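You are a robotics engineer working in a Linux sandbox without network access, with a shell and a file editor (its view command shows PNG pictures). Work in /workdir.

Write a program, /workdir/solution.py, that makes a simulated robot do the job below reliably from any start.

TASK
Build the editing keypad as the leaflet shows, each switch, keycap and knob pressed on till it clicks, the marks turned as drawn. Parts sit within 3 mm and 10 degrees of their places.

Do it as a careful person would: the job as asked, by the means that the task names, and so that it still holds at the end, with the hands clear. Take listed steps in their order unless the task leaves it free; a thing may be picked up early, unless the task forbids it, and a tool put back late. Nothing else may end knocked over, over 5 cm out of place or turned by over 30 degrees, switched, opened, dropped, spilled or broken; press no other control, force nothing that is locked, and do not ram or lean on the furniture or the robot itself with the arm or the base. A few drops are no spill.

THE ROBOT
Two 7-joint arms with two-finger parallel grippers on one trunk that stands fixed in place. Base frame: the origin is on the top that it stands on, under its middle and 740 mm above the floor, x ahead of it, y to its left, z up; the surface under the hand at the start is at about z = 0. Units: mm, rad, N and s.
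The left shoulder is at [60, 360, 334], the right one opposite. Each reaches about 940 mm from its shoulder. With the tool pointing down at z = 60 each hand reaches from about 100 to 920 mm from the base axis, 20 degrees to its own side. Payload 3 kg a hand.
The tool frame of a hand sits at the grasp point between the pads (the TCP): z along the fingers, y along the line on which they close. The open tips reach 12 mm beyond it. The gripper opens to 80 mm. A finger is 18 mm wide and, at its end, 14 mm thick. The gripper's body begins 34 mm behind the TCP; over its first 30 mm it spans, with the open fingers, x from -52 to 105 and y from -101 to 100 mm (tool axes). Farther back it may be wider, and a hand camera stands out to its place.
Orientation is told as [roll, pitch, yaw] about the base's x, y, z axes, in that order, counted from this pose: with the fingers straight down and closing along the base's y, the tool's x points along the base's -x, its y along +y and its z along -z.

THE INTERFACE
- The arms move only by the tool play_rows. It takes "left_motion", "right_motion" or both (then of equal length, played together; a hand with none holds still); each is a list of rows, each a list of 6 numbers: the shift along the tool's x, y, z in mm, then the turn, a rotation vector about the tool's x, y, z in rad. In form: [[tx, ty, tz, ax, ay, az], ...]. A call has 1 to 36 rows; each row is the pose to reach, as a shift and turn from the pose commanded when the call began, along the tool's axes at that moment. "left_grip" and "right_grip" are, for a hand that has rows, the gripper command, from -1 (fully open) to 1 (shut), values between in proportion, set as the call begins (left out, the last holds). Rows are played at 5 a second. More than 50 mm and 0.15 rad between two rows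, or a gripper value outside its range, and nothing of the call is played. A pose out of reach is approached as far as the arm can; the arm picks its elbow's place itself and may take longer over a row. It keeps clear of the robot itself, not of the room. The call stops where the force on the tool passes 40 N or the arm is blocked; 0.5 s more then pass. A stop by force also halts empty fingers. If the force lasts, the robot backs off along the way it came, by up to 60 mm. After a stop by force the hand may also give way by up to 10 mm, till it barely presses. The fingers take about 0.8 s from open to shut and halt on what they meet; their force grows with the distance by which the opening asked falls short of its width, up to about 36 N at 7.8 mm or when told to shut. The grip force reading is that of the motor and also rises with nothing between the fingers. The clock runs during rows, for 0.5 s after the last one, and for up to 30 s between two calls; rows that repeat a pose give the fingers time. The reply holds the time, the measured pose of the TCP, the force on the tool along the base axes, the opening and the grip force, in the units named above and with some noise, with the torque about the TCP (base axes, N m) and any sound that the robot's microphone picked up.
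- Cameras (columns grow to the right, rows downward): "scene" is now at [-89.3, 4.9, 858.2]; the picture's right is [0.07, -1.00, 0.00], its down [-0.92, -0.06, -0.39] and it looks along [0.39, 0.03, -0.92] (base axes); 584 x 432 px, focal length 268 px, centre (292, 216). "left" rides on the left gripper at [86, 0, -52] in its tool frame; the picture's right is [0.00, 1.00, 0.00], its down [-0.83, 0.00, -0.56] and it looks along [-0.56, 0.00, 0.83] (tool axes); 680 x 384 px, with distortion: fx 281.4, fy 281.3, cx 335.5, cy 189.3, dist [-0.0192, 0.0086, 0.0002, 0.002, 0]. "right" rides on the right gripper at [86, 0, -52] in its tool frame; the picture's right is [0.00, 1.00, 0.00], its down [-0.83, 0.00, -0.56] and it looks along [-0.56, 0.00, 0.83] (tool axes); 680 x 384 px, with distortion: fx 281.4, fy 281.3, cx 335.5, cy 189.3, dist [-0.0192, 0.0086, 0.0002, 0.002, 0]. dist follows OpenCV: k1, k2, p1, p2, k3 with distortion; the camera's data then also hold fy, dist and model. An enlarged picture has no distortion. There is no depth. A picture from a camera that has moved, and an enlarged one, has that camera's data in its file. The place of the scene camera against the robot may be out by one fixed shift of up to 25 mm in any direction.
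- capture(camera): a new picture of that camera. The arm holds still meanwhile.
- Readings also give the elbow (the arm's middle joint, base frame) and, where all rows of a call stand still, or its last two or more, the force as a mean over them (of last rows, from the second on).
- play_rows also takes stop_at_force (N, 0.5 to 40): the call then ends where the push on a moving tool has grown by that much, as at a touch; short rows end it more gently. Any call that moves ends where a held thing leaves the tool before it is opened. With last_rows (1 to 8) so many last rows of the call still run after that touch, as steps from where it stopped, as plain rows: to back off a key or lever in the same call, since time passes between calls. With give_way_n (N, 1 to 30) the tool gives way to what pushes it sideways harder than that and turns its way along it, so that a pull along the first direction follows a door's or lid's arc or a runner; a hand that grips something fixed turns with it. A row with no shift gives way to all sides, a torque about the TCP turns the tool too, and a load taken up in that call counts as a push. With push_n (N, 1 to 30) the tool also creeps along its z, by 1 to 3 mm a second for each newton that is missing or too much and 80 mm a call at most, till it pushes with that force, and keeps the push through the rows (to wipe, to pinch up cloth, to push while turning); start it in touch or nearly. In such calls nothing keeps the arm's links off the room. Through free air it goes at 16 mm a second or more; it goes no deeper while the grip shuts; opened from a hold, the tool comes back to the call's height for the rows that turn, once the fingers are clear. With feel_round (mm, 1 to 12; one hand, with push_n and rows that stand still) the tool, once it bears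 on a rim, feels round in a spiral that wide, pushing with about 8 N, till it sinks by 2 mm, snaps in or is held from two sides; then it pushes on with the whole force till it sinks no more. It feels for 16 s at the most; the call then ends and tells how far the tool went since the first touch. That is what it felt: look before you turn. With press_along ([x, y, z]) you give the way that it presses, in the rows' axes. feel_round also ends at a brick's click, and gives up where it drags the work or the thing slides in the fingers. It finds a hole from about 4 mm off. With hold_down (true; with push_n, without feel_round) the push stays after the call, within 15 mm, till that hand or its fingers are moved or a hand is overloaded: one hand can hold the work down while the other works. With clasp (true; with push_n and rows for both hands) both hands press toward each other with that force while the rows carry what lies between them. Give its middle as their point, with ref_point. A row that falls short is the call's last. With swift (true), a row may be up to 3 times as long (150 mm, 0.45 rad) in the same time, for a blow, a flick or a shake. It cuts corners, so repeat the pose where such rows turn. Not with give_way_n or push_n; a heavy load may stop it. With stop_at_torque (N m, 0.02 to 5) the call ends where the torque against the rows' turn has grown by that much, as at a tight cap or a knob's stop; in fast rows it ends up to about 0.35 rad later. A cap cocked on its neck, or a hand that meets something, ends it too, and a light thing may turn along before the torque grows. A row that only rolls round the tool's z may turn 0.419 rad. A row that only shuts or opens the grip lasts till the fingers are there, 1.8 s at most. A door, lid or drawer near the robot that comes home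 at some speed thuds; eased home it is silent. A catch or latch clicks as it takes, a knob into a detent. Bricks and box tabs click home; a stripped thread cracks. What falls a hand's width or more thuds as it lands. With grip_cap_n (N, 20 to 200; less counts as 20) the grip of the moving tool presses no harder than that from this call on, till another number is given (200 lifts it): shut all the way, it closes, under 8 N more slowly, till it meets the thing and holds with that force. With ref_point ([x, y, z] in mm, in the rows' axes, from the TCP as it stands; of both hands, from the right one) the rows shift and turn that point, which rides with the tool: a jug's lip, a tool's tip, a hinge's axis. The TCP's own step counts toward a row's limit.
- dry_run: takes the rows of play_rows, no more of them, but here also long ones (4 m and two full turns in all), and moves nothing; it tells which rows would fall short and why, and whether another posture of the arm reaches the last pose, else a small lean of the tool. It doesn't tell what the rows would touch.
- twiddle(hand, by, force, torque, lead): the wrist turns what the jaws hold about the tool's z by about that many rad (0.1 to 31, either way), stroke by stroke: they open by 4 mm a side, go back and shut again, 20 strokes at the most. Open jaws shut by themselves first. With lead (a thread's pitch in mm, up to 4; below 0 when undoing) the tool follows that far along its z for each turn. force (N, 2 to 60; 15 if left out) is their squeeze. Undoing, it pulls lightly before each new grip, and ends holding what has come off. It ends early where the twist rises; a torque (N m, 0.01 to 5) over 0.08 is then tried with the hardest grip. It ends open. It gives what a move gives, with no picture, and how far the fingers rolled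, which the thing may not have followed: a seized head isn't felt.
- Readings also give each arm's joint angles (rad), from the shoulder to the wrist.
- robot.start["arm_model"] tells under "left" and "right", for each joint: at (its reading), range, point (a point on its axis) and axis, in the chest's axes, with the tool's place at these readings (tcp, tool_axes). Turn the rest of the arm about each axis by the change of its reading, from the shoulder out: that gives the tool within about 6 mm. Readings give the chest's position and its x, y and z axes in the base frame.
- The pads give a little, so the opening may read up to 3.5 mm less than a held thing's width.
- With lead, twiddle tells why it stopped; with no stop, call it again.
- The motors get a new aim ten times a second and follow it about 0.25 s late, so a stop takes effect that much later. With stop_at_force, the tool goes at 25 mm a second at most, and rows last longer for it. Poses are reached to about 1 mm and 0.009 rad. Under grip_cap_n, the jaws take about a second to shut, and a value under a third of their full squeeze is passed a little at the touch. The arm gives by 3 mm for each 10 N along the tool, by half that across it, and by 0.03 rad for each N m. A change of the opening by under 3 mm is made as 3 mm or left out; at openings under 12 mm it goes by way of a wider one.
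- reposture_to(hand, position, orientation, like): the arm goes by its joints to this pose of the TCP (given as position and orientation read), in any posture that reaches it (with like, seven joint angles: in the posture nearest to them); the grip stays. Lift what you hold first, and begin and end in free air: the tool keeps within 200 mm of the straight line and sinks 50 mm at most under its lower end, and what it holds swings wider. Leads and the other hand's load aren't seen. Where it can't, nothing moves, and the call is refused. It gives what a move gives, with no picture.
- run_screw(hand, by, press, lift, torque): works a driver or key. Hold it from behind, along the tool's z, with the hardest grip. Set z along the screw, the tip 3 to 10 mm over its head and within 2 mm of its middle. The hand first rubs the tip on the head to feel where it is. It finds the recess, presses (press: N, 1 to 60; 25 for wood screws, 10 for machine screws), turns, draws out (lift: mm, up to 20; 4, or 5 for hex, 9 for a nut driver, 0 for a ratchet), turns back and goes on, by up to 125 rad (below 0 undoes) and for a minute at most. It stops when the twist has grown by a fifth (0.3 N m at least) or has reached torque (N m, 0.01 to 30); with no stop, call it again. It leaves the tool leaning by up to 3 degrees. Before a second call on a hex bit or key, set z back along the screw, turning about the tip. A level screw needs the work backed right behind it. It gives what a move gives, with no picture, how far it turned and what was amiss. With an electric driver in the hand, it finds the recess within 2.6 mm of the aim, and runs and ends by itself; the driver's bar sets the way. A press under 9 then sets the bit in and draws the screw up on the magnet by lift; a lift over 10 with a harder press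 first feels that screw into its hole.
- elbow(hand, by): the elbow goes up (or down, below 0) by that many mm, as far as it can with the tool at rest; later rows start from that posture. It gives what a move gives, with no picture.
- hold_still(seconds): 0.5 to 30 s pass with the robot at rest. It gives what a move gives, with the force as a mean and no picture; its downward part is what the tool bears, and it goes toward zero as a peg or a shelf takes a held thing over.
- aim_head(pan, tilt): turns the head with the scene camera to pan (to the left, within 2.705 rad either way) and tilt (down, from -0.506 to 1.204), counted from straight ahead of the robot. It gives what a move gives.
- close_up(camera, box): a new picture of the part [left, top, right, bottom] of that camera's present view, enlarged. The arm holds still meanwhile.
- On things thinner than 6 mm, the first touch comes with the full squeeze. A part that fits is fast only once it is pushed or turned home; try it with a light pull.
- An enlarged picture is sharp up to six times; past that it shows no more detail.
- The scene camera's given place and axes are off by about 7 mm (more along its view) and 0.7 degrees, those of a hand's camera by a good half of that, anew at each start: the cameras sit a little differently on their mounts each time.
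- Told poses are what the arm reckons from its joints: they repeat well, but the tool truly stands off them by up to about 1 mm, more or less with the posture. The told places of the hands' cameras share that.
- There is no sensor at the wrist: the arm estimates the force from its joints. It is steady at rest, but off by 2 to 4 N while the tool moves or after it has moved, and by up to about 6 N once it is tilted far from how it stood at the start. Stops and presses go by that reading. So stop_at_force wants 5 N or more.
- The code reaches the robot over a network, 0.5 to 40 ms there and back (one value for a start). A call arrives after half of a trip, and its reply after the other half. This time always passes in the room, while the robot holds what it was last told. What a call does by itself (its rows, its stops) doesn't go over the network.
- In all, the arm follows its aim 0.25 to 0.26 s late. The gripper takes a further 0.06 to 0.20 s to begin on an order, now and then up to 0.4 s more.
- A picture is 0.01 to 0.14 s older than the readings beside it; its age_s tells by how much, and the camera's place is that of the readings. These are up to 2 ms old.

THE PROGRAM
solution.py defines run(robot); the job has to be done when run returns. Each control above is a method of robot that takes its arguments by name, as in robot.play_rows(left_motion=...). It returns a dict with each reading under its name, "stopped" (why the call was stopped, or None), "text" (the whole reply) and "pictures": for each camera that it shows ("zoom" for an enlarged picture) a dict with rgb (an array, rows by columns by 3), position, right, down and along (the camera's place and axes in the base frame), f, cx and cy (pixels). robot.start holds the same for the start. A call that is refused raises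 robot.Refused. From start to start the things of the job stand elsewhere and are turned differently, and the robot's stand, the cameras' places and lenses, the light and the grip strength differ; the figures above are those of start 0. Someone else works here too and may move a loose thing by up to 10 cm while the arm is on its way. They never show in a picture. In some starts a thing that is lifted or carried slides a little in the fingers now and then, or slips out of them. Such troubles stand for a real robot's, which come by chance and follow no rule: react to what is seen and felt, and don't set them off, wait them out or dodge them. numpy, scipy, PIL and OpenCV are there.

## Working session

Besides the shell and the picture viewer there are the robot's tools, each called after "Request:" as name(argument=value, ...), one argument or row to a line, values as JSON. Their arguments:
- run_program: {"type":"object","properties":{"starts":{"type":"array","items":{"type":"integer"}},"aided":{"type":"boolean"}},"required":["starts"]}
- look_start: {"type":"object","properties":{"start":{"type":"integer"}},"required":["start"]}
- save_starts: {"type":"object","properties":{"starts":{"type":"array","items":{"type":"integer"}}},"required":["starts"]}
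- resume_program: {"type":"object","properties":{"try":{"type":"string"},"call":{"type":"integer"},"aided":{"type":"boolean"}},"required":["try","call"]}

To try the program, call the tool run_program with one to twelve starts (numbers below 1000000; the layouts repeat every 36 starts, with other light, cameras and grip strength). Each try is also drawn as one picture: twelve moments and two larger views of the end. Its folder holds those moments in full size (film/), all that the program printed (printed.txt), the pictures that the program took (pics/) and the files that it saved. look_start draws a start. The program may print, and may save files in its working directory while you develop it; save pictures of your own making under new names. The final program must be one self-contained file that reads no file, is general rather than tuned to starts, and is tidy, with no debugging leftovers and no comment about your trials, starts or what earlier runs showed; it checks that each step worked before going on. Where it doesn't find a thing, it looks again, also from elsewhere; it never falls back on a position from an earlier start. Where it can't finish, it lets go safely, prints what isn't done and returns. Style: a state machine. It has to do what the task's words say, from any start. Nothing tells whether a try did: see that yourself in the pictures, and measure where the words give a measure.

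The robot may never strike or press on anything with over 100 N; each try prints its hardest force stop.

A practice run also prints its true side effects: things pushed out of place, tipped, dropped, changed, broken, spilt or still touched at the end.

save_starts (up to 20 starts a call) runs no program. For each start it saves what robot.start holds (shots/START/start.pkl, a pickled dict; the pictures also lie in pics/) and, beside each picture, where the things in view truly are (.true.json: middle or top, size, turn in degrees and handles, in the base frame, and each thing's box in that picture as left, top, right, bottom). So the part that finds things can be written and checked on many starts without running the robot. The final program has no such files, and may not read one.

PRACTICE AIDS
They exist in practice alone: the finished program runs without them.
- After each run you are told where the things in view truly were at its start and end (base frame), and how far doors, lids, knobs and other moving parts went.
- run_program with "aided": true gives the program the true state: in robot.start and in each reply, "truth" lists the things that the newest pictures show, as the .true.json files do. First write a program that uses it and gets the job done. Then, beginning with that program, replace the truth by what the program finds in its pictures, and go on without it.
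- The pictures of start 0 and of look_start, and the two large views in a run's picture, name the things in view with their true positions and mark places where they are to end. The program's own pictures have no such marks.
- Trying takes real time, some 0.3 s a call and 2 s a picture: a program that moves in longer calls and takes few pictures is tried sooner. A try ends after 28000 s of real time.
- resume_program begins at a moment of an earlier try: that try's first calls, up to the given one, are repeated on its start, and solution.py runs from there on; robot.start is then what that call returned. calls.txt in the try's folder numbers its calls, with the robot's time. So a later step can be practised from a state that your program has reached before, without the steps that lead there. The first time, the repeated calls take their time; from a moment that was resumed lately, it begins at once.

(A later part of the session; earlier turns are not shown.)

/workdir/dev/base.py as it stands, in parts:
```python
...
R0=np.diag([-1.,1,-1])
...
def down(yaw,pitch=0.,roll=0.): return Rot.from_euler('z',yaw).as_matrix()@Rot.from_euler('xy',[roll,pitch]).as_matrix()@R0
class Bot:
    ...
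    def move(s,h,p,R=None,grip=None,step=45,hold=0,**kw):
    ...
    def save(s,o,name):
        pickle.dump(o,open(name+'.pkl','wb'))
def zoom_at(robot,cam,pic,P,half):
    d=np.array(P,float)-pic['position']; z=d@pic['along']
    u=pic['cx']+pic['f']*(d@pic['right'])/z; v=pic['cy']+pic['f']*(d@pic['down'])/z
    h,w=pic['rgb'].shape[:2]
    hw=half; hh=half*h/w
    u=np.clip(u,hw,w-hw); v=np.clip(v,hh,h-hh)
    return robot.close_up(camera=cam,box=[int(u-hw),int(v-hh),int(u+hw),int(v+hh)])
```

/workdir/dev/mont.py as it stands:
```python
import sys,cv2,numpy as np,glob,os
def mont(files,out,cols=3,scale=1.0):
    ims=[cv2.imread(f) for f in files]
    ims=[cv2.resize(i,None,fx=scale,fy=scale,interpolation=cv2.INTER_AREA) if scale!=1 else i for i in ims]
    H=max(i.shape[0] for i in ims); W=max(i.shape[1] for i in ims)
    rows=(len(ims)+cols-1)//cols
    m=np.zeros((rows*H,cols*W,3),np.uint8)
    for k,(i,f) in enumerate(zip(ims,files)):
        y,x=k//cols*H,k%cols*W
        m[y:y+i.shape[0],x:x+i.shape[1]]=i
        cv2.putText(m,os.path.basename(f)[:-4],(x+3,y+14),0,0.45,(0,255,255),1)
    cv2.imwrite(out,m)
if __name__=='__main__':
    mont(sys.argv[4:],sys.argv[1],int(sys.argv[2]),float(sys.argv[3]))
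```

Request:
run_program(
  starts=[0],
)

```text
start 0: the program ran to its end; ended at 49 s after 54 calls; force stops 0; side effects: none; picture: runs/005_start0/film.png
truly, at the start (base frame, mm): keypad case middle [335.0, 165.0, 19.0], turned -165.0 degrees; green keycap middle [151.0, -242.0, 5.0], turned -49.0 degrees; red keycap middle [329.0, 53.0, 5.0], turned 46.0 degrees; orange keycap middle [167.0, -96.0, 5.0], turned 144.0 degrees; knurled knob middle [382.0, 362.0, 9.0], turned -111.0 degrees; knurled knob middle [232.0, -184.0, 9.0], turned 130.0 degrees; leaflet middle [601.0, 106.0, 133.0], turned -92.0 degrees
truly, at the end (base frame, mm): keypad case middle [335.0, 165.0, 19.0], turned -165.0 degrees; key switch middle [264.0, 43.0, 8.0], turned -21.0 degrees; white keycap middle [189.0, 116.0, 5.0], turned -43.0 degrees; key switch middle [111.0, 41.0, 8.0], turned 113.0 degrees; green keycap middle [151.0, -242.0, 5.0], turned -49.0 degrees; key switch middle [219.0, 35.0, 8.0], turned 57.0 degrees; yellow keycap middle [361.0, -44.0, 5.0], turned 42.0 degrees; key switch middle [105.0, 127.0, 8.0], turned -56.0 degrees; key switch middle [230.0, 273.0, 8.0], turned -58.0 degrees; purple keycap middle [258.0, -16.0, 5.0], turned 99.0 degrees; key switch middle [408.0, 19.0, 8.0], turned 49.0 degrees; red keycap middle [329.0, 53.0, 5.0], turned 46.0 degrees; key switch middle [371.0, 290.0, 8.0], turned 124.0 degrees; blue keycap middle [292.0, -79.0, 5.0], turned 65.0 degrees; key switch middle [411.0, 303.0, 8.0], turned -102.0 degrees; pink keycap middle [172.0, 44.0, 5.0], turned -164.0 degrees
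does with the tool turned by [-0.524, 0.0, 0.0] rad about the base axes)
left hand would fall short: row 1 (row 1: the arm would meet the robot's body; short by 32.0 mm and 0.0 rad; another posture of the arm reaches the last pose)
move left [335. 165. 150.] -> [334.8, 165.0, 150.0] [0.0, 0.0, 0.0] F [1.7, 2.6, -0.5] w 80.0 0.0 None t 5.5 []
move left [360. 165.  90.] -> [359.0, 164.9, 89.5] [0.0, 0.0, 0.002] F [-0.8, -0.4, 0.2] w 80.0 0.2 None t 7.0 []
move left [342.  172.2 110. ] -> [342.1, 171.8, 110.4] [0.0, 0.002, 0.801] F [1.1, 0.7, -0.9] w 80.0 0.1 None t 9.2 []
move left [334.7 175.  110. ] -> [335.1, 175.2, 110.1] [-0.002, 0.0, 1.602] F [1.5, -0.5, -0.5] w 80.0 0.1 None t 11.4 []
move left [335.9 135.  130. ] -> [335.9, 134.3, 130.0] [0.0, 0.302, 1.597] F [1.4, 3.9, -0.1] w 80.0 0.1 None t 13.1 []
move left [305.6 159.  130. ] -> [305.8, 158.9, 130.2] [0.0, 0.401, 0.201] F [3.0, -0.2, -0.5] w 80.0 0.1 None t 16.3 []
move left [342.  157.8 110. ] -> [342.5, 157.8, 110.0] [-0.002, -0.003, -0.798] F [0.5, -0.1, 0.6] w 80.0 0.1 None t 18.9 []
move left [334.7 155.  110. ] -> [335.1, 154.2, 109.8] [0.0, 0.0, -1.601] F [2.9, 1.6, 2.2] w 80.0 0.0 None t 21.1 []
move left [334.3 140.   70. ] -> [334.1, 139.6, 69.9] [0.0, 0.0, -1.599] F [0.7, 0.8, 1.0] w 80.0 0.2 None t 22.4 []
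move left [327.6 158.2 110. ] -> [327.7, 158.0, 110.1] [0.002, 0.0, -2.398] F [2.3, 0.4, -2.8] w 80.0 0.1 None t 24.6 []
move left [325.1 163.6 110. ] -> [325.2, 163.5, 109.7] [0.003, 0.0, -2.998] F [1.7, -0.9, 1.2] w 80.0 0.0 None t 26.6 []
move left [335. 165. 170.] -> [335.3, 164.9, 170.5] [0.001, -0.002, -1.499] F [0.8, 0.7, -3.1] w 80.0 0.1 None t 29.9 []
move left [335. 165. 110.] -> [335.0, 164.7, 109.6] [0.004, -0.299, 0.0] F [-0.5, 0.1, 3.0] w 80.0 0.0 None t 33.1 []
move left [350 250 200] -> [349.1, 250.0, 200.4] [-0.002, -0.002, -0.003] F [0.8, -0.7, -0.4] w 80.0 0.1 None t 34.7 []
move right [ 400 -200  200] -> [400.1, -200.0, 199.5] [-0.002, 0.002, 1.569] F [-1.5, 0.1, 0.8] w 80.0 0.0 None t 37.7 []
move right [ 380 -100  180] -> [380.1, -99.9, 180.2] [0.002, -0.902, 1.565] F [-4.3, -4.5, 0.8] w 80.0 0.0 None t 39.6 []
move right [ 400 -200  200] -> [400.3, -200.6, 199.9] [0.0, 0.002, 1.572] F [-2.5, 2.3, 0.5] w 80.0 0.1 None t 41.6 []
move right [ 300 -200  200] -> [299.7, -200.2, 199.7] [-0.01, -0.601, 2.608] F [-1.3, 0.4, 1.5] w 80.0 0.1 None t 43.9 []
move left [300 100 200] -> [299.3, 99.4, 199.5] [0.0, -0.602, -2.806] F [0.8, 2.0, 1.5] w 80.0 0.1 None t 48.7 []
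```

```bash
cd /workdir; ls runs/005*; head -30 runs/005*/printed.txt | cut -c1-1500
```

```text
cal.pkl
calls.txt
film
film.png
pics
printed.txt
solution.py
move left [400 330 240] -> [400.1, 330.0, 239.8] [-0.002, -0.002, 0.002] F [1.8, -0.6, 0.5] w 80.0 0.0 None t 1.9 []
move right [ 400 -400  250] -> [399.7, -400.0, 249.2] [0.004, -0.005, 0.0] F [0.6, 1.4, 0.6] w 80.0 0.0 None t 3.4 []
{'stopped': None, 'text': "left hand would fall short: row 1, 2, 3, 4 (row 1: the arm would meet the robot's body; short by 32.0 mm and 0.0 rad; another posture of the arm reaches the last pose)", 'left hand would fall short': "row 1, 2, 3, 4 (row 1: the arm would meet the robot's body; short by 32.0 mm and 0.0 rad; another posture of the arm reaches the last pose)", 'pictures': {}}
left hand would fall short: row 1, 2 (row 1: the arm would meet the robot's body; short by 32.0 mm and 0.0 rad; no clear posture reaches the last pose from here)
left hand would fall short: row 1, 2 (row 1: the arm would meet the robot's body; short by 32.0 mm and 0.0 rad; no clear posture reaches the last pose from here; it does with the tool turned by [-0.524, 0.0, 0.0] rad about the base axes)
left hand would fall short: row 1 (row 1: the arm would meet the robot's body; short by 32.0 mm and 0.0 rad; another posture of the arm reaches the last pose)
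move left [335. 165. 150.] -> [334.8, 165.0, 150.0] [0.0, 0.0, 0.0] F [1.7, 2.6, -0.5] w 80.0 0.0 None t 5.5 []
move left [360. 165.  90.] -> [359.0, 164.9, 89.5] [0.0, 0.0, 0.002] F [-0.8, -0.4, 0.2] w 80.0 0.2 None t 7.0 []
move left [342.  172.2 110. ] -> [342.1, 171.8, 110.4] [0.0, 0.002, 0.801] F [1.1, 0.7, -0.9] w 80.0 0.1 None t 9.2 []
move left [334.7 175.  110. ] -> [335.1, 175.2, 110.1] [-0.002, 0.0, 1.602] F [1.5, -0.5, -0.5] w 80.0 0.1 None t 11.4 []
move left [335.9 135.  130. ] -> [335.9, 134.3, 130.0] [0.0, 0.302, 1.597] F [1.4, 3.9, -0.1] w 80.0 0.1 None t 13.1 []
move left [305.6 159.  130. ] -> [305.8, 158.9, 130.2] [0.0, 0.401, 0.201] F [3.0, -0.2, -0.5] w 80.0 0.1 None t 16.3 []
move left [342.  157.8 110. ] -> [342.5, 157.8, 110.0] [-0.002, -0.003, -0.798] F [0.5, -0.1, 0.6] w 80.0 0.1 None t 18.9 []
move left [334.7 155.  110. ] -> [335.1, 154.2, 109.8] [0.0, 0.0, -1.601] F [2.9, 1.6, 2.2] w 80.0 0.0 None t 21.1 []
move left [334.3 140.   70. ] -> [334.1, 139.6, 69.9] [0.0, 0.0, -1.599] F [0.7, 0.8, 1.0] w 80.0 0.2 None t 22.4 []
move left [327.6 158.2 110. ] -> [327.7, 158.0, 110.1] [0.002, 0.0, -2.398] F [2.3, 0.4, -2.8] w 80.0 0.1 None t 24.6 []
move left [325.1 163.6 110. ] -> [325.2, 163.5, 109.7] [0.003, 0.0, -2.998] F [1.7, -0.9, 1.2] w 80.0 0.0 None t 26.6 []
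move left [335. 165. 170.] -> [335.3, 164.9, 170.5] [0.001, -0.002, -1.499] F [0.8, 0.7, -3.1] w 80.0 0.1 None t 29.9 []
move left [335. 165. 110.] -> [335.0, 164.7, 109.6] [0.004, -0.299, 0.0] F [-0.5, 0.1, 3.0] w 80.0 0.0 None t 33.1 []
move left [350 250 200] -> [349.1, 250.0, 200.4] [-0.002, -0.002, -0.003] F [0.8, -0.7, -0.4] w 80.0 0.1 None t 34.7 []
move right [ 400 -200  200] -> [400.1, -200.0, 199.5] [-0.002, 0.002, 1.569] F [-1.5, 0.1, 0.8] w 80.0 0.0 None t 37.7 []
move right [ 380 -100  180] -> [380.1, -99.9, 180.2] [0.002, -0.902, 1.565] F [-4.3, -4.5, 0.8] w 80.0 0.0 None t 39.6 []
move right [ 400 -200  200] -> [400.3, -200.6, 199.9] [0.0, 0.002, 1.572] F [-2.5, 2.3, 0.5] w 80.0 0.1 None t 41.6 []
move right [ 300 -200  200] -> [299.7, -200.2, 199.7] [-0.01, -0.601, 2.608] F [-1.3, 0.4, 1.5] w 80.0 0.1 None t 43.9 []
move left [300 100 200] -> [299.3, 99.4, 199.5] [0.0, -0.602, -2.806] F [0.8, 2.0, 1.5] w 80.0 0.1 None t 48.7 []
```

```bash
cd /workdir/runs/005_start0/pics; ls *.png | tr '\n' ' '; python3 /workdir/dev/mont.py /tmp/m.png 3 0.9 $(ls *_right.png | tail -2) $(ls *_left.png | tail -1) $(ls *_left.png | sed -n '2p;4p;6p') $(ls *_zoom.png | sed -n '1p;3p;5p')
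```

```text
000_left.png 000_right.png 000_scene.png 009_left.png 010_zoom.png 012_left.png 013_zoom.png 015_left.png 016_zoom.png 019_left.png 020_zoom.png 022_left.png 023_zoom.png 025_left.png 026_zoom.png 029_left.png 030_zoom.png 032_left.png 033_zoom.png 035_left.png 036_zoom.png 039_left.png 040_zoom.png 042_left.png 043_zoom.png 046_left.png 047_zoom.png 049_left.png 050_zoom.png 055_right.png 059_right.png 061_left.png 
```

View /tmp/m.png

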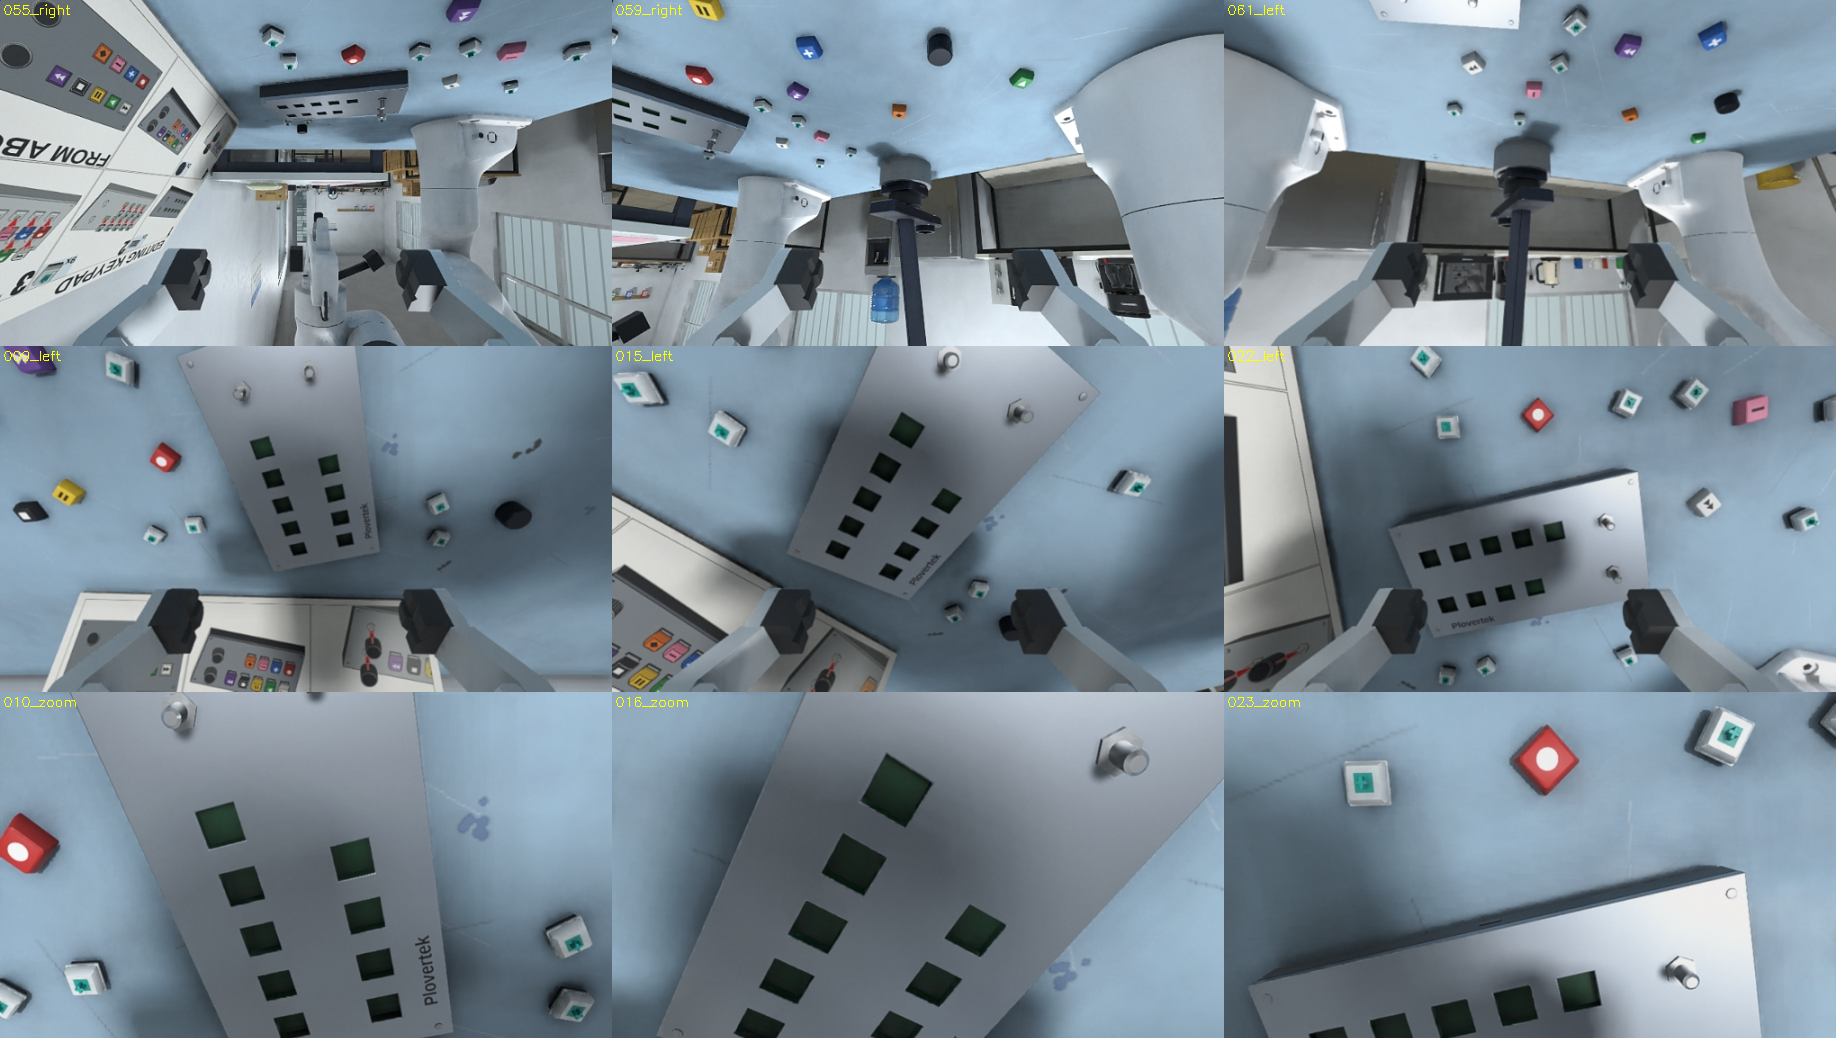

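```bash
cd /workdir; cat > dev/vis.py <<'EOF'
import numpy as np, cv2
from scipy.spatial.transform import Rotation as Rot
from scipy.optimize import least_squares
from scipy import ndimage as ndi
class View:
    def __init__(s,pic,fix=np.zeros(6)):
        s.pic=pic; s.rgb=pic['rgb']
        A=np.array([pic['right'],pic['down'],pic['along']]).T
        u,_,v=np.linalg.svd(A); s.R0=u@v; s.p0=np.array(pic['position'],float)
        s.fx=pic['f']; s.fy=pic.get('fy',pic['f']); s.cx=pic['cx']; s.cy=pic['cy']
        s.d=np.array(pic['dist']) if 'dist' in pic else None
        s.set(fix)
    def set(s,fix):
        s.p=s.p0+s.R0@fix[:3]; s.R=s.R0@Rot.from_rotvec(fix[3:6]).as_matrix(); return s
    def dist(s,x,y):
        if s.d is None: return x,y
        k1,k2,p1,p2,k3=s.d; r=x*x+y*y; g=1+r*(k1+r*(k2+r*k3))
        return x*g+2*p1*x*y+p2*(r+2*x*x), y*g+p1*(r+2*y*y)+2*p2*x*y
    def proj(s,P):
        q=(np.asarray(P,float)-s.p)@s.R
        x,y=s.dist(q[...,0]/q[...,2],q[...,1]/q[...,2])
        return np.stack([s.cx+s.fx*x,s.cy+s.fy*y],-1)
    def ray(s,uv):
        uv=np.asarray(uv,float); a=(uv[...,0]-s.cx)/s.fx; b=(uv[...,1]-s.cy)/s.fy
        x,y=a,b
        for _ in range(5):
            X,Y=s.dist(x,y); x=x+a-X; y=y+b-Y
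        return np.stack([x,y,np.ones_like(x)],-1)@s.R.T
    def on(s,uv,z):
        r=s.ray(uv); return s.p+r*((z-s.p[2])/r[...,2])[...,None]
    def rect(s,c,yaw,w,h,res,off=0.0):
        xs=(np.arange(int(w*res))+.5)/res-w/2; ys=h/2-(np.arange(int(h*res))+.5)/res
        X,Y=np.meshgrid(xs,ys); co,si=np.cos(yaw),np.sin(yaw)
        P=np.stack([c[0]+co*X-si*Y,c[1]+si*X+co*Y,np.full_like(X,c[2])],-1)
        uv=(s.proj(P)-off).astype(np.float32)
        return cv2.remap(s.rgb,uv[...,0],uv[...,1],cv2.INTER_LINEAR)
EOF
cat > dev/t1.py <<'EOF'
import sys; sys.path.insert(0,'dev')
from vis import *; import pickle
D=pickle.load(open('runs/005_start0/cal.pkl','rb'))[:26]
ims=[]
for o in D[::2]:
    v=View(list(o['pictures'].values())[0])
    ims.append(v.rect([335,165,22],np.radians(-165),210,120,2.5))
ims+= [ims[0]*0]*2
cv2.imwrite('/tmp/m.png',np.vstack([np.hstack(ims[i*3:i*3+3]) for i in range(5)])[...,::-1])
for o in D[:4]:
    print(o['text']); print({k:v for k,v in list(o['pictures'].values())[0].items() if k!='rgb'})
EOF
python3 dev/t1.py
```

```text
taken
{'position': array([248.5, 164.6, 202.5]), 'right': array([7.0e-04, 1.0e+00, 2.4e-03]), 'down': array([ 0.8262, -0.0019,  0.5635]), 'along': array([ 0.5635,  0.0016, -0.8262]), 'f': 281.4, 'cx': 335.5, 'cy': 189.3, 'fy': 281.3, 'dist': array([-0.0192,  0.0086,  0.0002,  0.002 ,  0.    ]), 'model': 'radial', 'age_s': 0.132}
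1.98 times; it has an f, cx and cy of its own
{'position': array([248.5, 164.6, 202.5]), 'right': array([7.0e-04, 1.0e+00, 2.3e-03]), 'down': array([ 0.8262, -0.0019,  0.5635]), 'along': array([ 0.5635,  0.0015, -0.8262]), 'f': 557.6, 'cx': 332.4, 'cy': 299.4, 'age_s': 0.116}
taken
{'position': array([273.2, 164.3, 142.3]), 'right': array([1.0e-04, 1.0e+00, 2.1e-03]), 'down': array([ 0.8263, -0.0013,  0.5633]), 'along': array([ 0.5633,  0.0017, -0.8263]), 'f': 281.4, 'cx': 335.5, 'cy': 189.3, 'fy': 281.3, 'dist': array([-0.0192,  0.0086,  0.0002,  0.002 ,  0.    ]), 'model': 'radial', 'age_s': 0.129}
1.98 times; it has an f, cx and cy of its own
{'position': array([273.2, 164.3, 142.3]), 'right': array([1.0e-04, 1.0e+00, 2.1e-03]), 'down': array([ 0.8263, -0.0013,  0.5634]), 'along': array([ 0.5633,  0.0017, -0.8263]), 'f': 557.6, 'cx': 332.4, 'cy': 299.4, 'age_s': 0.112}
```

View /tmp/m.png

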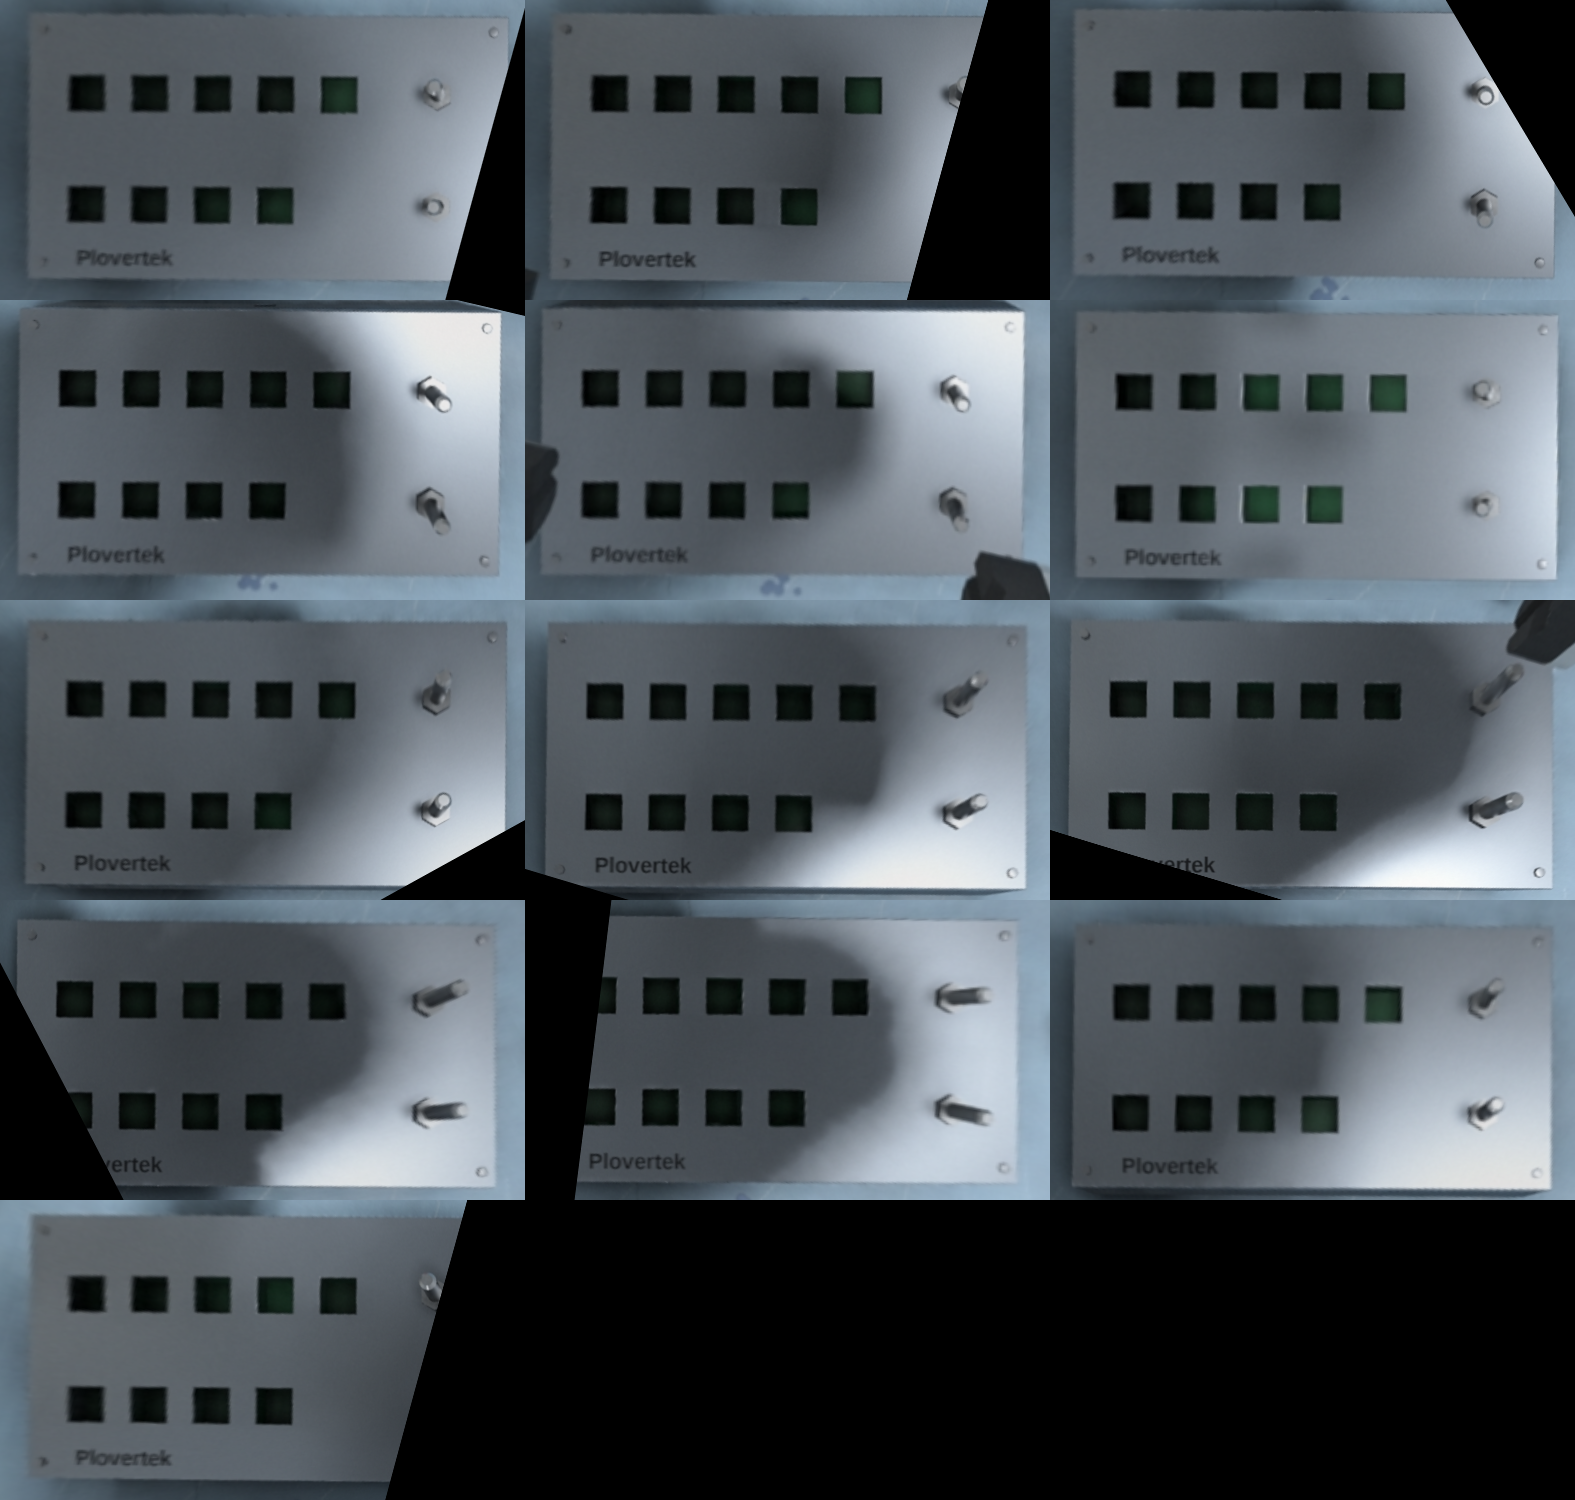

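```bash
cd /workdir; cat >> dev/vis.py <<'EOF'
def sample(img,uv):
    sh=uv.shape[:-1]; u=uv.reshape(sh[0],-1,2).astype(np.float32)
    return cv2.remap(img,u[...,0],u[...,1],cv2.INTER_LINEAR,borderMode=cv2.BORDER_REPLICATE).reshape(sh+img.shape[2:])
def edges(img,uv,n,reach,sign=None,off=0.0,width=1.0):
    """offsets along n of the strongest edge"""
    step=0.5; t=np.arange(-reach-2,reach+2+1e-6,step)
    tan=np.stack([-n[:,1],n[:,0]],1)
    prof=0
    for k in (-1,0,1):
        prof=prof+sample(img,uv[:,None]-off+t[None,:,None]*n[:,None]+k*width*tan[:,None])/3
    g=ndi.gaussian_filter1d(prof,1.5,axis=1,order=1)/step
    if g.ndim==3: g=np.linalg.norm(g,axis=2)/3**.5 if sign is None else g.mean(2)*np.reshape(sign,(-1,1))
    else: g=np.abs(g) if sign is None else g*np.reshape(sign,(-1,1))
    i=g[:,4:-4].argmax(1)+4; r=np.arange(len(i))
    a,b,c=g[r,i-1],g[r,i],g[r,i+1]
    d=np.clip(0.5*(a-c)/np.minimum(a-2*b+c,-1e-9),-1,1)
    H,W=img.shape[:2]
    ok=(b>=a)&(b>=c)&(uv[:,0]>reach+2)&(uv[:,0]<W-reach-3)&(uv[:,1]>reach+2)&(uv[:,1]<H-reach-3)
    return t[i]+d*step,b*ok
def Rz(a): c,s=np.cos(a),np.sin(a); return np.array([[c,-s,0],[s,c,0],[0,0,1.]])
def rect_pts(cx,cy,a,b,z,n,m=0.75):
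    P=[];N=[]
    for t in np.linspace(-m,m,n):
        P+=[(cx+a,cy+t*b,z),(cx-a,cy+t*b,z),(cx+t*a,cy+b,z),(cx+t*a,cy-b,z)]; N+=[(1,0,0),(-1,0,0),(0,1,0),(0,-1,0)]
    return np.array(P,float),np.array(N,float)
def normals(v,P,N):
    T=np.cross([0,0,1.],N); uv=v.proj(P); t=v.proj(P+0.1*T)-uv; t/=np.linalg.norm(t,axis=1)[:,None]
    n=np.stack([t[:,1],-t[:,0]],1); s=np.sign(((v.proj(P+0.1*N)-uv)*n).sum(1))
    return uv,n*s[:,None]
EOF
cat > dev/t2.py <<'EOF'
import sys; sys.path.insert(0,'dev')
from vis import *; import pickle
np.set_printoptions(precision=3,suppress=True,linewidth=160)
D=pickle.load(open('runs/005_start0/cal.pkl','rb'))[:26]
V=[View(list(o['pictures'].values())[0]) for o in D]
I=[v.rgb.astype(np.float32).mean(2) for v in V]
def model(g):
    x0,pitch,row,half,hx,hy=g
    Ps,Ns=[],[]
    for y,k in((row,5),(-row,4)):
        for i in range(k):
            P,N=rect_pts(x0+i*pitch,y,half,half,0,5); Ps.append(P); Ns.append(N)
    P,N=rect_pts(0,0,hx,hy,0,30,.95); Ps.append(P); Ns.append(N)
    return np.vstack(Ps),np.vstack(Ns)
x=np.r_[np.zeros(6),335,165,22,np.radians(-165),-71,25,22,7.2,95,52.5,0,0,0,0]
def world(x):
    P,N=model(x[10:16]); R=Rz(x[9]); return P@R.T+x[6:9],N@R.T
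def pj(v,x,P):
    uv=v.set(x[:6]).proj(P)
    return uv+(x[16:18] if v.d is None else 0)
OFF=0.5
for it,reach in enumerate([5,3,1.5,1,0.8,0.8]):
    P,N=world(x); obs=[]
    for v,im in zip(V,I):
        v.set(x[:6]); uv,n=normals(v,P,N); uv=pj(v,x,P)
        sc=v.fx/np.linalg.norm(v.p-x[6:9])
        d,s=edges(im,uv,n,max(2,round(reach*sc)),sign=np.ones(len(P)),off=OFF); 
        d2,s2=edges(im,uv,n,max(2,round(reach*sc)),off=OFF); d[180:]=d2[180:]; s[180:]=s2[180:]*(it>2)
        ok=s>3; obs.append((uv+d[:,None]*n,n,ok,sc))
    def res(x,split=False):
        P,N=world(x); r=[]
        for v,(t,n,ok,sc) in zip(V,obs):
            r.append((((pj(v,x,P)-t)*n).sum(1)/sc)[ok])
        if split: return r
        return np.r_[np.concatenate(r),(x[14:16]-[95,52.5])*.01,x[18:]*.01,(x[10]+71)*.01]
    o=least_squares(res,x,loss='soft_l1',f_scale=0.15,x_scale='jac'); x=o.x
    print(it,x,np.median(np.abs(o.fun)))
# per-view shift
P,N=world(x)
for v,(t,n,ok,sc) in zip(V,obs):
    ok=ok.copy(); ok[180:]=False
    def r(q): 
        Q=(P-x[6:9])@Rz(q[3]).T+x[6:9]+q[:3]
        return (((pj(v,x,Q)-t)*n).sum(1)/sc)[ok]
    o=least_squares(r,np.zeros(4),loss='soft_l1',f_scale=.15)
    print(ok.sum(),o.x*[1,1,1,57.3],np.median(np.abs(o.fun)))
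np.save('dev/cal0.npy',x)
EOF
python3 dev/t2.py
```

```text
0 [ -0.226   2.159   0.958  -0.003   0.006  -0.001 336.776 166.07   23.919  -2.883 -71.002  25.128  22.089   7.209  95.     52.5    -0.062  -0.051   0.
   0.   ] 0.0943412339772394
1 [ -0.264   2.135   0.995  -0.003   0.006  -0.001 336.783 166.06   23.955  -2.883 -70.999  25.127  22.082   7.214  95.     52.5    -0.054  -0.054   0.
   0.   ] 0.08633356084051133
2 [ -0.265   2.134   0.996  -0.003   0.006  -0.002 336.786 166.061  23.953  -2.883 -70.999  25.128  22.082   7.214  95.     52.5    -0.059  -0.048   0.
   0.   ] 0.08668759587399769
3 [ -0.365   2.464   0.86   -0.002   0.007  -0.002 335.854 165.668  24.219  -2.881 -71.95   25.116  22.049   7.208  95.028  52.508  -0.041  -0.101   0.
   0.   ] 0.12025947485942601
4 [ -0.351   2.558   0.885  -0.002   0.007  -0.003 335.719 165.617  24.399  -2.88  -72.002  25.087  22.022   7.2    95.043  52.436  -0.017  -0.107   0.
   0.   ] 0.12459901228748192
5 [ -0.35    2.563   0.89   -0.002   0.007  -0.003 335.715 165.616  24.405  -2.88  -72.001  25.085  22.02    7.199  95.038  52.413  -0.018  -0.112   0.
   0.   ] 0.12470327805884374
180 [-0.095  0.104  0.179 -0.085] 0.07163401505276744
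174 [-0.22   0.119  0.472 -0.135] 0.03931190266599205
180 [-0.116  0.012  0.383 -0.099] 0.05310652063116207
128 [-0.073 -0.005  0.356 -0.127] 0.03753500724678717
180 [-0.18   0.114  0.298 -0.088] 0.055088367697205445
143 [-0.178  0.065  0.381 -0.075] 0.035627492917194845
180 [-0.154  0.123  0.17  -0.048] 0.06693480829086437
180 [-0.197  0.063  0.264 -0.008] 0.05133540906700413
180 [ 0.059  0.132 -0.006 -0.046] 0.07727554045618899
71 [ 0.049  0.051  0.198 -0.04 ] 0.053596562422096976
180 [-0.271  0.414  0.223 -0.059] 0.10107352123417564
15 [-1.227  0.538  3.943 -0.301] 0.012949614373138098
180 [ 0.034  0.12  -0.162 -0.099] 0.0461358260579553
170 [-0.029  0.118 -0.058 -0.13 ] 0.034951163548497755
180 [-0.069  0.142 -0.243 -0.142] 0.07084100633246297
180 [-0.095  0.142 -0.154 -0.123] 0.04735278191666248
180 [-0.056  0.06   0.131 -0.143] 0.0666674395559795
145 [-0.081 -0.025  0.093 -0.105] 0.053756903879766005
168 [-0.051  0.203 -0.267 -0.061] 0.04968152837956522
149 [-0.064  0.166 -0.202 -0.078] 0.05581760749041958
160 [-0.04  -0.031 -0.24  -0.009] 0.059898517942316674
140 [-0.016 -0.026 -0.141 -0.056] 0.04600994483304993
180 [ 0.011  0.197 -0.23  -0.149] 0.06772485616965648
180 [-0.024  0.236  0.002 -0.136] 0.05364514836913158
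180 [-0.326  0.025  0.121 -0.145] 0.05321793896550964
180 [-0.361  0.015  0.234 -0.095] 0.030123105791494086
```

```bash
cd /workdir; cat dev/base.py > solution.py; cat >> solution.py <<'EOF'
def shoot(b,h,P,size):
    R=b.R[h]; pos=b.p[h]+R@[86,0,-52]
    pic=dict(b.r.start['pictures'][h]); pic.update(position=pos,right=R@[0,1,0],down=R@[-.826,0,-.563],along=R@[-.563,0,.826])
    z=(np.array(P)-pos)@pic['along']
    return zoom_at(b.r,h,pic,P,max(57,size*281/z*680/384/2))['pictures']['zoom']
def run(robot):
    b=Bot(robot); h='left'
    b.move('left',[400,330,240])
    b.move('right',[400,-400,250])
    data={}
    b.move(h,[380,40,120],down(0))
    for name,P in [('sw',(408,19,8)),('yellow',(361,-44,5)),('knob',(382,362,9)),('shaft',(335-68*.966+22*.259,165-68*.259-22*.966,30))]:
        data[name]=[]
        for yaw,back,z,pitch in [(0,60,45,0),(0,0,35,0),(0,0,25,-0.5),(-1.2,0,25,-0.5),(-1.2,30,45,0)]:
            if name=='shaft': z+=30
            if name=='knob': z+=12
            p=np.array([P[0]+back*np.cos(yaw),P[1]+back*np.sin(yaw),z])
            b.move(h,p+[0,0,40],down(yaw,pitch),grip=-0.0)
            b.move(h,p,hold=2)
            data[name].append(shoot(b,h,P,32))
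        b.move(h,b.p[h]+[0,0,80])
        b.move(h,b.p[h],down(0))
    b.move(h,[400,-60,120],down(0))
    for name,P in [('white',(189,116,5)),('pink',(172,44,5)),('purple',(258,-16,5)),('red',(329,53,5)),('blue',(292,-79,5)),('black',(382,-91,5))]:
        yaw=-1.2
        p=np.array([P[0]+60*np.cos(yaw),P[1]+60*np.sin(yaw),55])
        b.move(h,p+[0,0,30],down(yaw)); b.move(h,p,hold=2)
        data[name]=[shoot(b,h,P,32)]
    # table touch
    b.move(h,[440,-60,40],down(0),grip=1)
    data['shut']=[robot.capture(camera=h)['pictures'][h],robot.close_up(camera=h,box=[240,250,430,384])['pictures']['zoom']]
    b.move(h,[440,-60,20])
    o=b.move(h,[440,-60,5],step=2,stop_at_force=6); print(o['text'])
    o=robot.hold_still(seconds=1); print(o['text'])
    b.move(h,[440,-60,40],grip=0.4)
    b.move(h,[350,100,150],down(0))
    h='right'
    b.move(h,[350,-130,130],down(1.57,-0.9))
    data['hand']=[robot.capture(camera=h)['pictures'][h]]
    data['hand'].append(shoot(b,h,[350,100,170],120))
    b.move('left',[350,100,150],down(-1.57))
    data['hand'].append(shoot(b,h,[350,100,190],220))
    data['hand'].append(shoot(b,h,[350,100,160],70))
    b.move('left',[350,100,150],down(0))
    b.move(h,[350,-230,130],down(0))
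    for name,P in [('orange',(167,-96,5)),('green',(151,-242,5))]:
        yaw=2.6
        p=np.array([P[0]+40*np.cos(yaw),P[1]+40*np.sin(yaw),65])
        if name=='green': b.move(h,[350,-100,200]); b.move(h,[350,-400,200]); h='left'; yaw=-2.0; p=np.array([P[0]+20*np.cos(yaw),P[1]+20*np.sin(yaw),65])
        b.move(h,[300,-50,100],down(yaw)); b.move(h,p,hold=2)
        data[name]=[shoot(b,h,P,32)]
    pickle.dump(data,open('parts.pkl','wb'))
EOF
```

```text
(no output)
```

Request:
run_program(
  starts=[0],
)

```text
start 0: the program ran to its end; ended at 132 s after 114 calls; force stops 0; side effects: none; picture: runs/006_start0/film.png
truly, at the start (base frame, mm): keypad case middle [335.0, 165.0, 19.0], turned -165.0 degrees; green keycap middle [151.0, -242.0, 5.0], turned -49.0 degrees; red keycap middle [329.0, 53.0, 5.0], turned 46.0 degrees; orange keycap middle [167.0, -96.0, 5.0], turned 144.0 degrees; knurled knob middle [382.0, 362.0, 9.0], turned -111.0 degrees; knurled knob middle [232.0, -184.0, 9.0], turned 130.0 degrees; leaflet middle [601.0, 106.0, 133.0], turned -92.0 degrees
truly, at the end (base frame, mm): keypad case middle [335.0, 165.0, 19.0], turned -165.0 degrees; key switch middle [264.0, 43.0, 8.0], turned -21.0 degrees; white keycap middle [189.0, 116.0, 5.0], turned -43.0 degrees; key switch middle [111.0, 41.0, 8.0], turned 113.0 degrees; green keycap middle [151.0, -242.0, 5.0], turned -49.0 degrees; key switch middle [219.0, 35.0, 8.0], turned 57.0 degrees; yellow keycap middle [361.0, -44.0, 5.0], turned 42.0 degrees; key switch middle [105.0, 127.0, 8.0], turned -56.0 degrees; black keycap middle [382.0, -91.0, 5.0], turned 94.0 degrees; key switch middle [230.0, 273.0, 8.0], turned -58.0 degrees; purple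 keycap middle [258.0, -16.0, 5.0], turned 99.0 degrees; blue keycap middle [292.0, -79.0, 5.0], turned 65.0 degrees; key switch middle [411.0, 303.0, 8.0], turned -102.0 degrees; pink keycap middle [172.0, 44.0, 5.0], turned -164.0 degrees; key switch middle [395.0, 63.0, 8.0], turned 3.0 degrees; orange keycap middle [167.0, -96.0, 5.0], turned 144.0 degrees
axes: [[1.0, 0.0, 0.0], [0.0, 1.0, 0.0], [0.0, 0.0, 1.0]]
head pan, tilt: [0.07, 1.173]
stopped in row 7 (left hand): the force on the tool changed by as much as was asked; the commanded pose now lies on the row's line, as far along as the tool got
time: 99.8
left_position: [439.7, -60.1, 12.6]
left_orientation: [-0.002, -0.002, -0.002]
left_contact_force: [0.7, 1.3, 1.8]
left_mean force: [0.62, 1.35, 1.95]
left_torque: [-0.27, 0.25, 0.05]
left_width: 0.0
left_gripper_force: 28.1
left_joint angles: [1.833, 1.068, -0.988, 2.011, 1.265, 0.873, 0.086]
left_elbow: [48.9, 53.9, 446.9]
right_position: [399.7, -399.8, 249.7]
right_orientation: [0.0, 0.0, 0.0]
right_contact_force: [-1.1, 1.1, -1.0]
right_mean force: [-1.07, 0.96, -1.04]
right_torque: [-0.03, -0.02, -0.02]
right_width: 80.0
right_gripper_force: 0.0
right_joint angles: [-0.047, -0.532, -0.075, 2.822, -0.051, 0.85, -0.079]
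right_elbow: [-29.9, -362.1, 648.1]
chest position: [-0.1, -0.0, 333.8]
chest axes: [[1.0, 0.0, 0.0], [0.0, 1.0, 0.0], [0.0, 0.0, 1.0]]
head pan, tilt: [0.07, 1.173]
move left [440 -60  40] -> [440.4, -60.0, 40.0] [-0.002, -0.002, -0.002] F [1.1, 0.2, -0.5] w 23.9 0.0 None t 101.0 []
move left [350 100 150] -> [350.2, 99.2, 150.1] [0.0, 0.0, 0.004] F [1.5, -0.5, 0.5] w 23.9 0.1 None t 102.6 []
move right [ 350 -130  130] -> [349.9, -129.6, 129.3] [-0.001, -0.899, 1.571] F [-3.5, -5.3, 2.0] w 80.0 0.2 None t 105.8 []
move left [350 100 150] -> [350.4, 99.6, 150.7] [0.002, 0.004, -1.573] F [2.1, 0.6, 0.5] w 23.9 0.0 None t 108.8 []
move left [350 100 150] -> [349.9, 99.6, 150.7] [0.005, 0.002, 0.004] F [0.8, 0.9, -0.4] w 23.9 0.1 None t 111.9 []
move right [ 350 -230  130] -> [349.1, -229.9, 129.6] [0.002, 0.002, -0.005] F [-0.8, 1.6, -0.3] w 80.0 0.0 None t 115.0 []
move right [300 -50 100] -> [308.9, -70.0, 101.2] [-0.023, -0.047, 2.313] F [6.7, -15.9, 2.4] w 80.0 0.0 None t 119.2 []
move right [132.7 -75.4  65. ] -> [308.9, -70.0, 101.1] [-0.023, -0.047, 2.311] F [6.5, -15.5, 2.5] w 80.0 0.1 None t 119.9 []
move right [ 350 -100  200] -> [509.5, -145.0, 237.2] [0.002, -0.002, 2.355] F [-2.3, 1.2, -0.9] w 80.0 0.0 None t 122.3 []
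move right [ 350 -400  200] -> [436.4, -434.6, 237.2] [0.0, 0.0, 2.355] F [-1.3, 0.8, 0.1] w 80.0 0.0 None t 125.0 []
move left [300 -50 100] -> [300.4, -50.6, 100.5] [0.0, 0.004, -2.002] F [2.2, 2.8, 0.6] w 23.9 0.0 None t 128.6 []
move left [ 142.7 -260.2   65. ] -> [161.4, -236.6, 68.7] [0.0, 0.005, -1.998] F [1.0, -0.1, 0.8] w 23.9 0.0 None t 131.6 []
```

```bash
cd /workdir; grep -v "None t" runs/006*/printed.txt | cut -c1-300; cd runs/006*/pics;  python3 /workdir/dev/mont.py /tmp/m.png 5 0.56 $(ls *.png | tail -n +4)
```

```text
move left [440 -60   5] -> [439.6, -60.1, 12.6] [-0.002, -0.002, -0.002] F [0.5, 1.4, 2.3] w 0.0 28.1 stopped in row 7 (left hand): the force on the tool changed by as much as was asked; the commanded pose now lies on the row's line, as far along as the tool got t 98.3 []
time: 98.3
left_position: [439.6, -60.1, 12.6]
left_orientation: [-0.002, -0.002, -0.002]
left_contact_force: [0.5, 1.4, 2.3]
left_torque: [-0.27, 0.26, 0.03]
left_width: 0.0
left_gripper_force: 28.1
left_joint angles: [1.833, 1.068, -0.988, 2.011, 1.265, 0.873, 0.086]
left_elbow: [48.9, 53.9, 446.9]
right_position: [399.7, -399.8, 249.7]
right_orientation: [0.0, 0.0, 0.0]
right_contact_force: [-1.1, 1.1, -1.1]
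right_torque: [-0.03, -0.01, -0.02]
right_width: 80.0
right_gripper_force: 0.1
right_joint angles: [-0.047, -0.532, -0.075, 2.822, -0.051, 0.85, -0.079]
right_elbow: [-29.9, -362.1, 648.1]
left joints allow a turn about the tool's z of: [5.061, -0.349]
chest position: [-0.1, -0.0, 333.8]
chest axes: [[1.0, 0.0, 0.0], [0.0, 1.0, 0.0], [0.0, 0.0, 1.0]]
head pan, tilt: [0.07, 1.173]
stopped in row 7 (left hand): the force on the tool changed by as much as was asked; the commanded pose now lies on the row's line, as far along as the tool got
time: 99.8
left_position: [439.7, -60.1, 12.6]
left_orientation: [-0.002, -0.002, -0.002]
left_contact_force: [0.7, 1.3, 1.8]
left_mean force: [0.62, 1.35, 1.95]
left_torque: [-0.27, 0.25, 0.05]
left_width: 0.0
left_gripper_force: 28.1
left_joint angles: [1.833, 1.068, -0.988, 2.011, 1.265, 0.873, 0.086]
left_elbow: [48.9, 53.9, 446.9]
right_position: [399.7, -399.8, 249.7]
right_orientation: [0.0, 0.0, 0.0]
right_contact_force: [-1.1, 1.1, -1.0]
right_mean force: [-1.07, 0.96, -1.04]
right_torque: [-0.03, -0.02, -0.02]
right_width: 80.0
right_gripper_force: 0.0
right_joint angles: [-0.047, -0.532, -0.075, 2.822, -0.051, 0.85, -0.079]
right_elbow: [-29.9, -362.1, 648.1]
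chest position: [-0.1, -0.0, 333.8]
chest axes: [[1.0, 0.0, 0.0], [0.0, 1.0, 0.0], [0.0, 0.0, 1.0]]
head pan, tilt: [0.07, 1.173]
```

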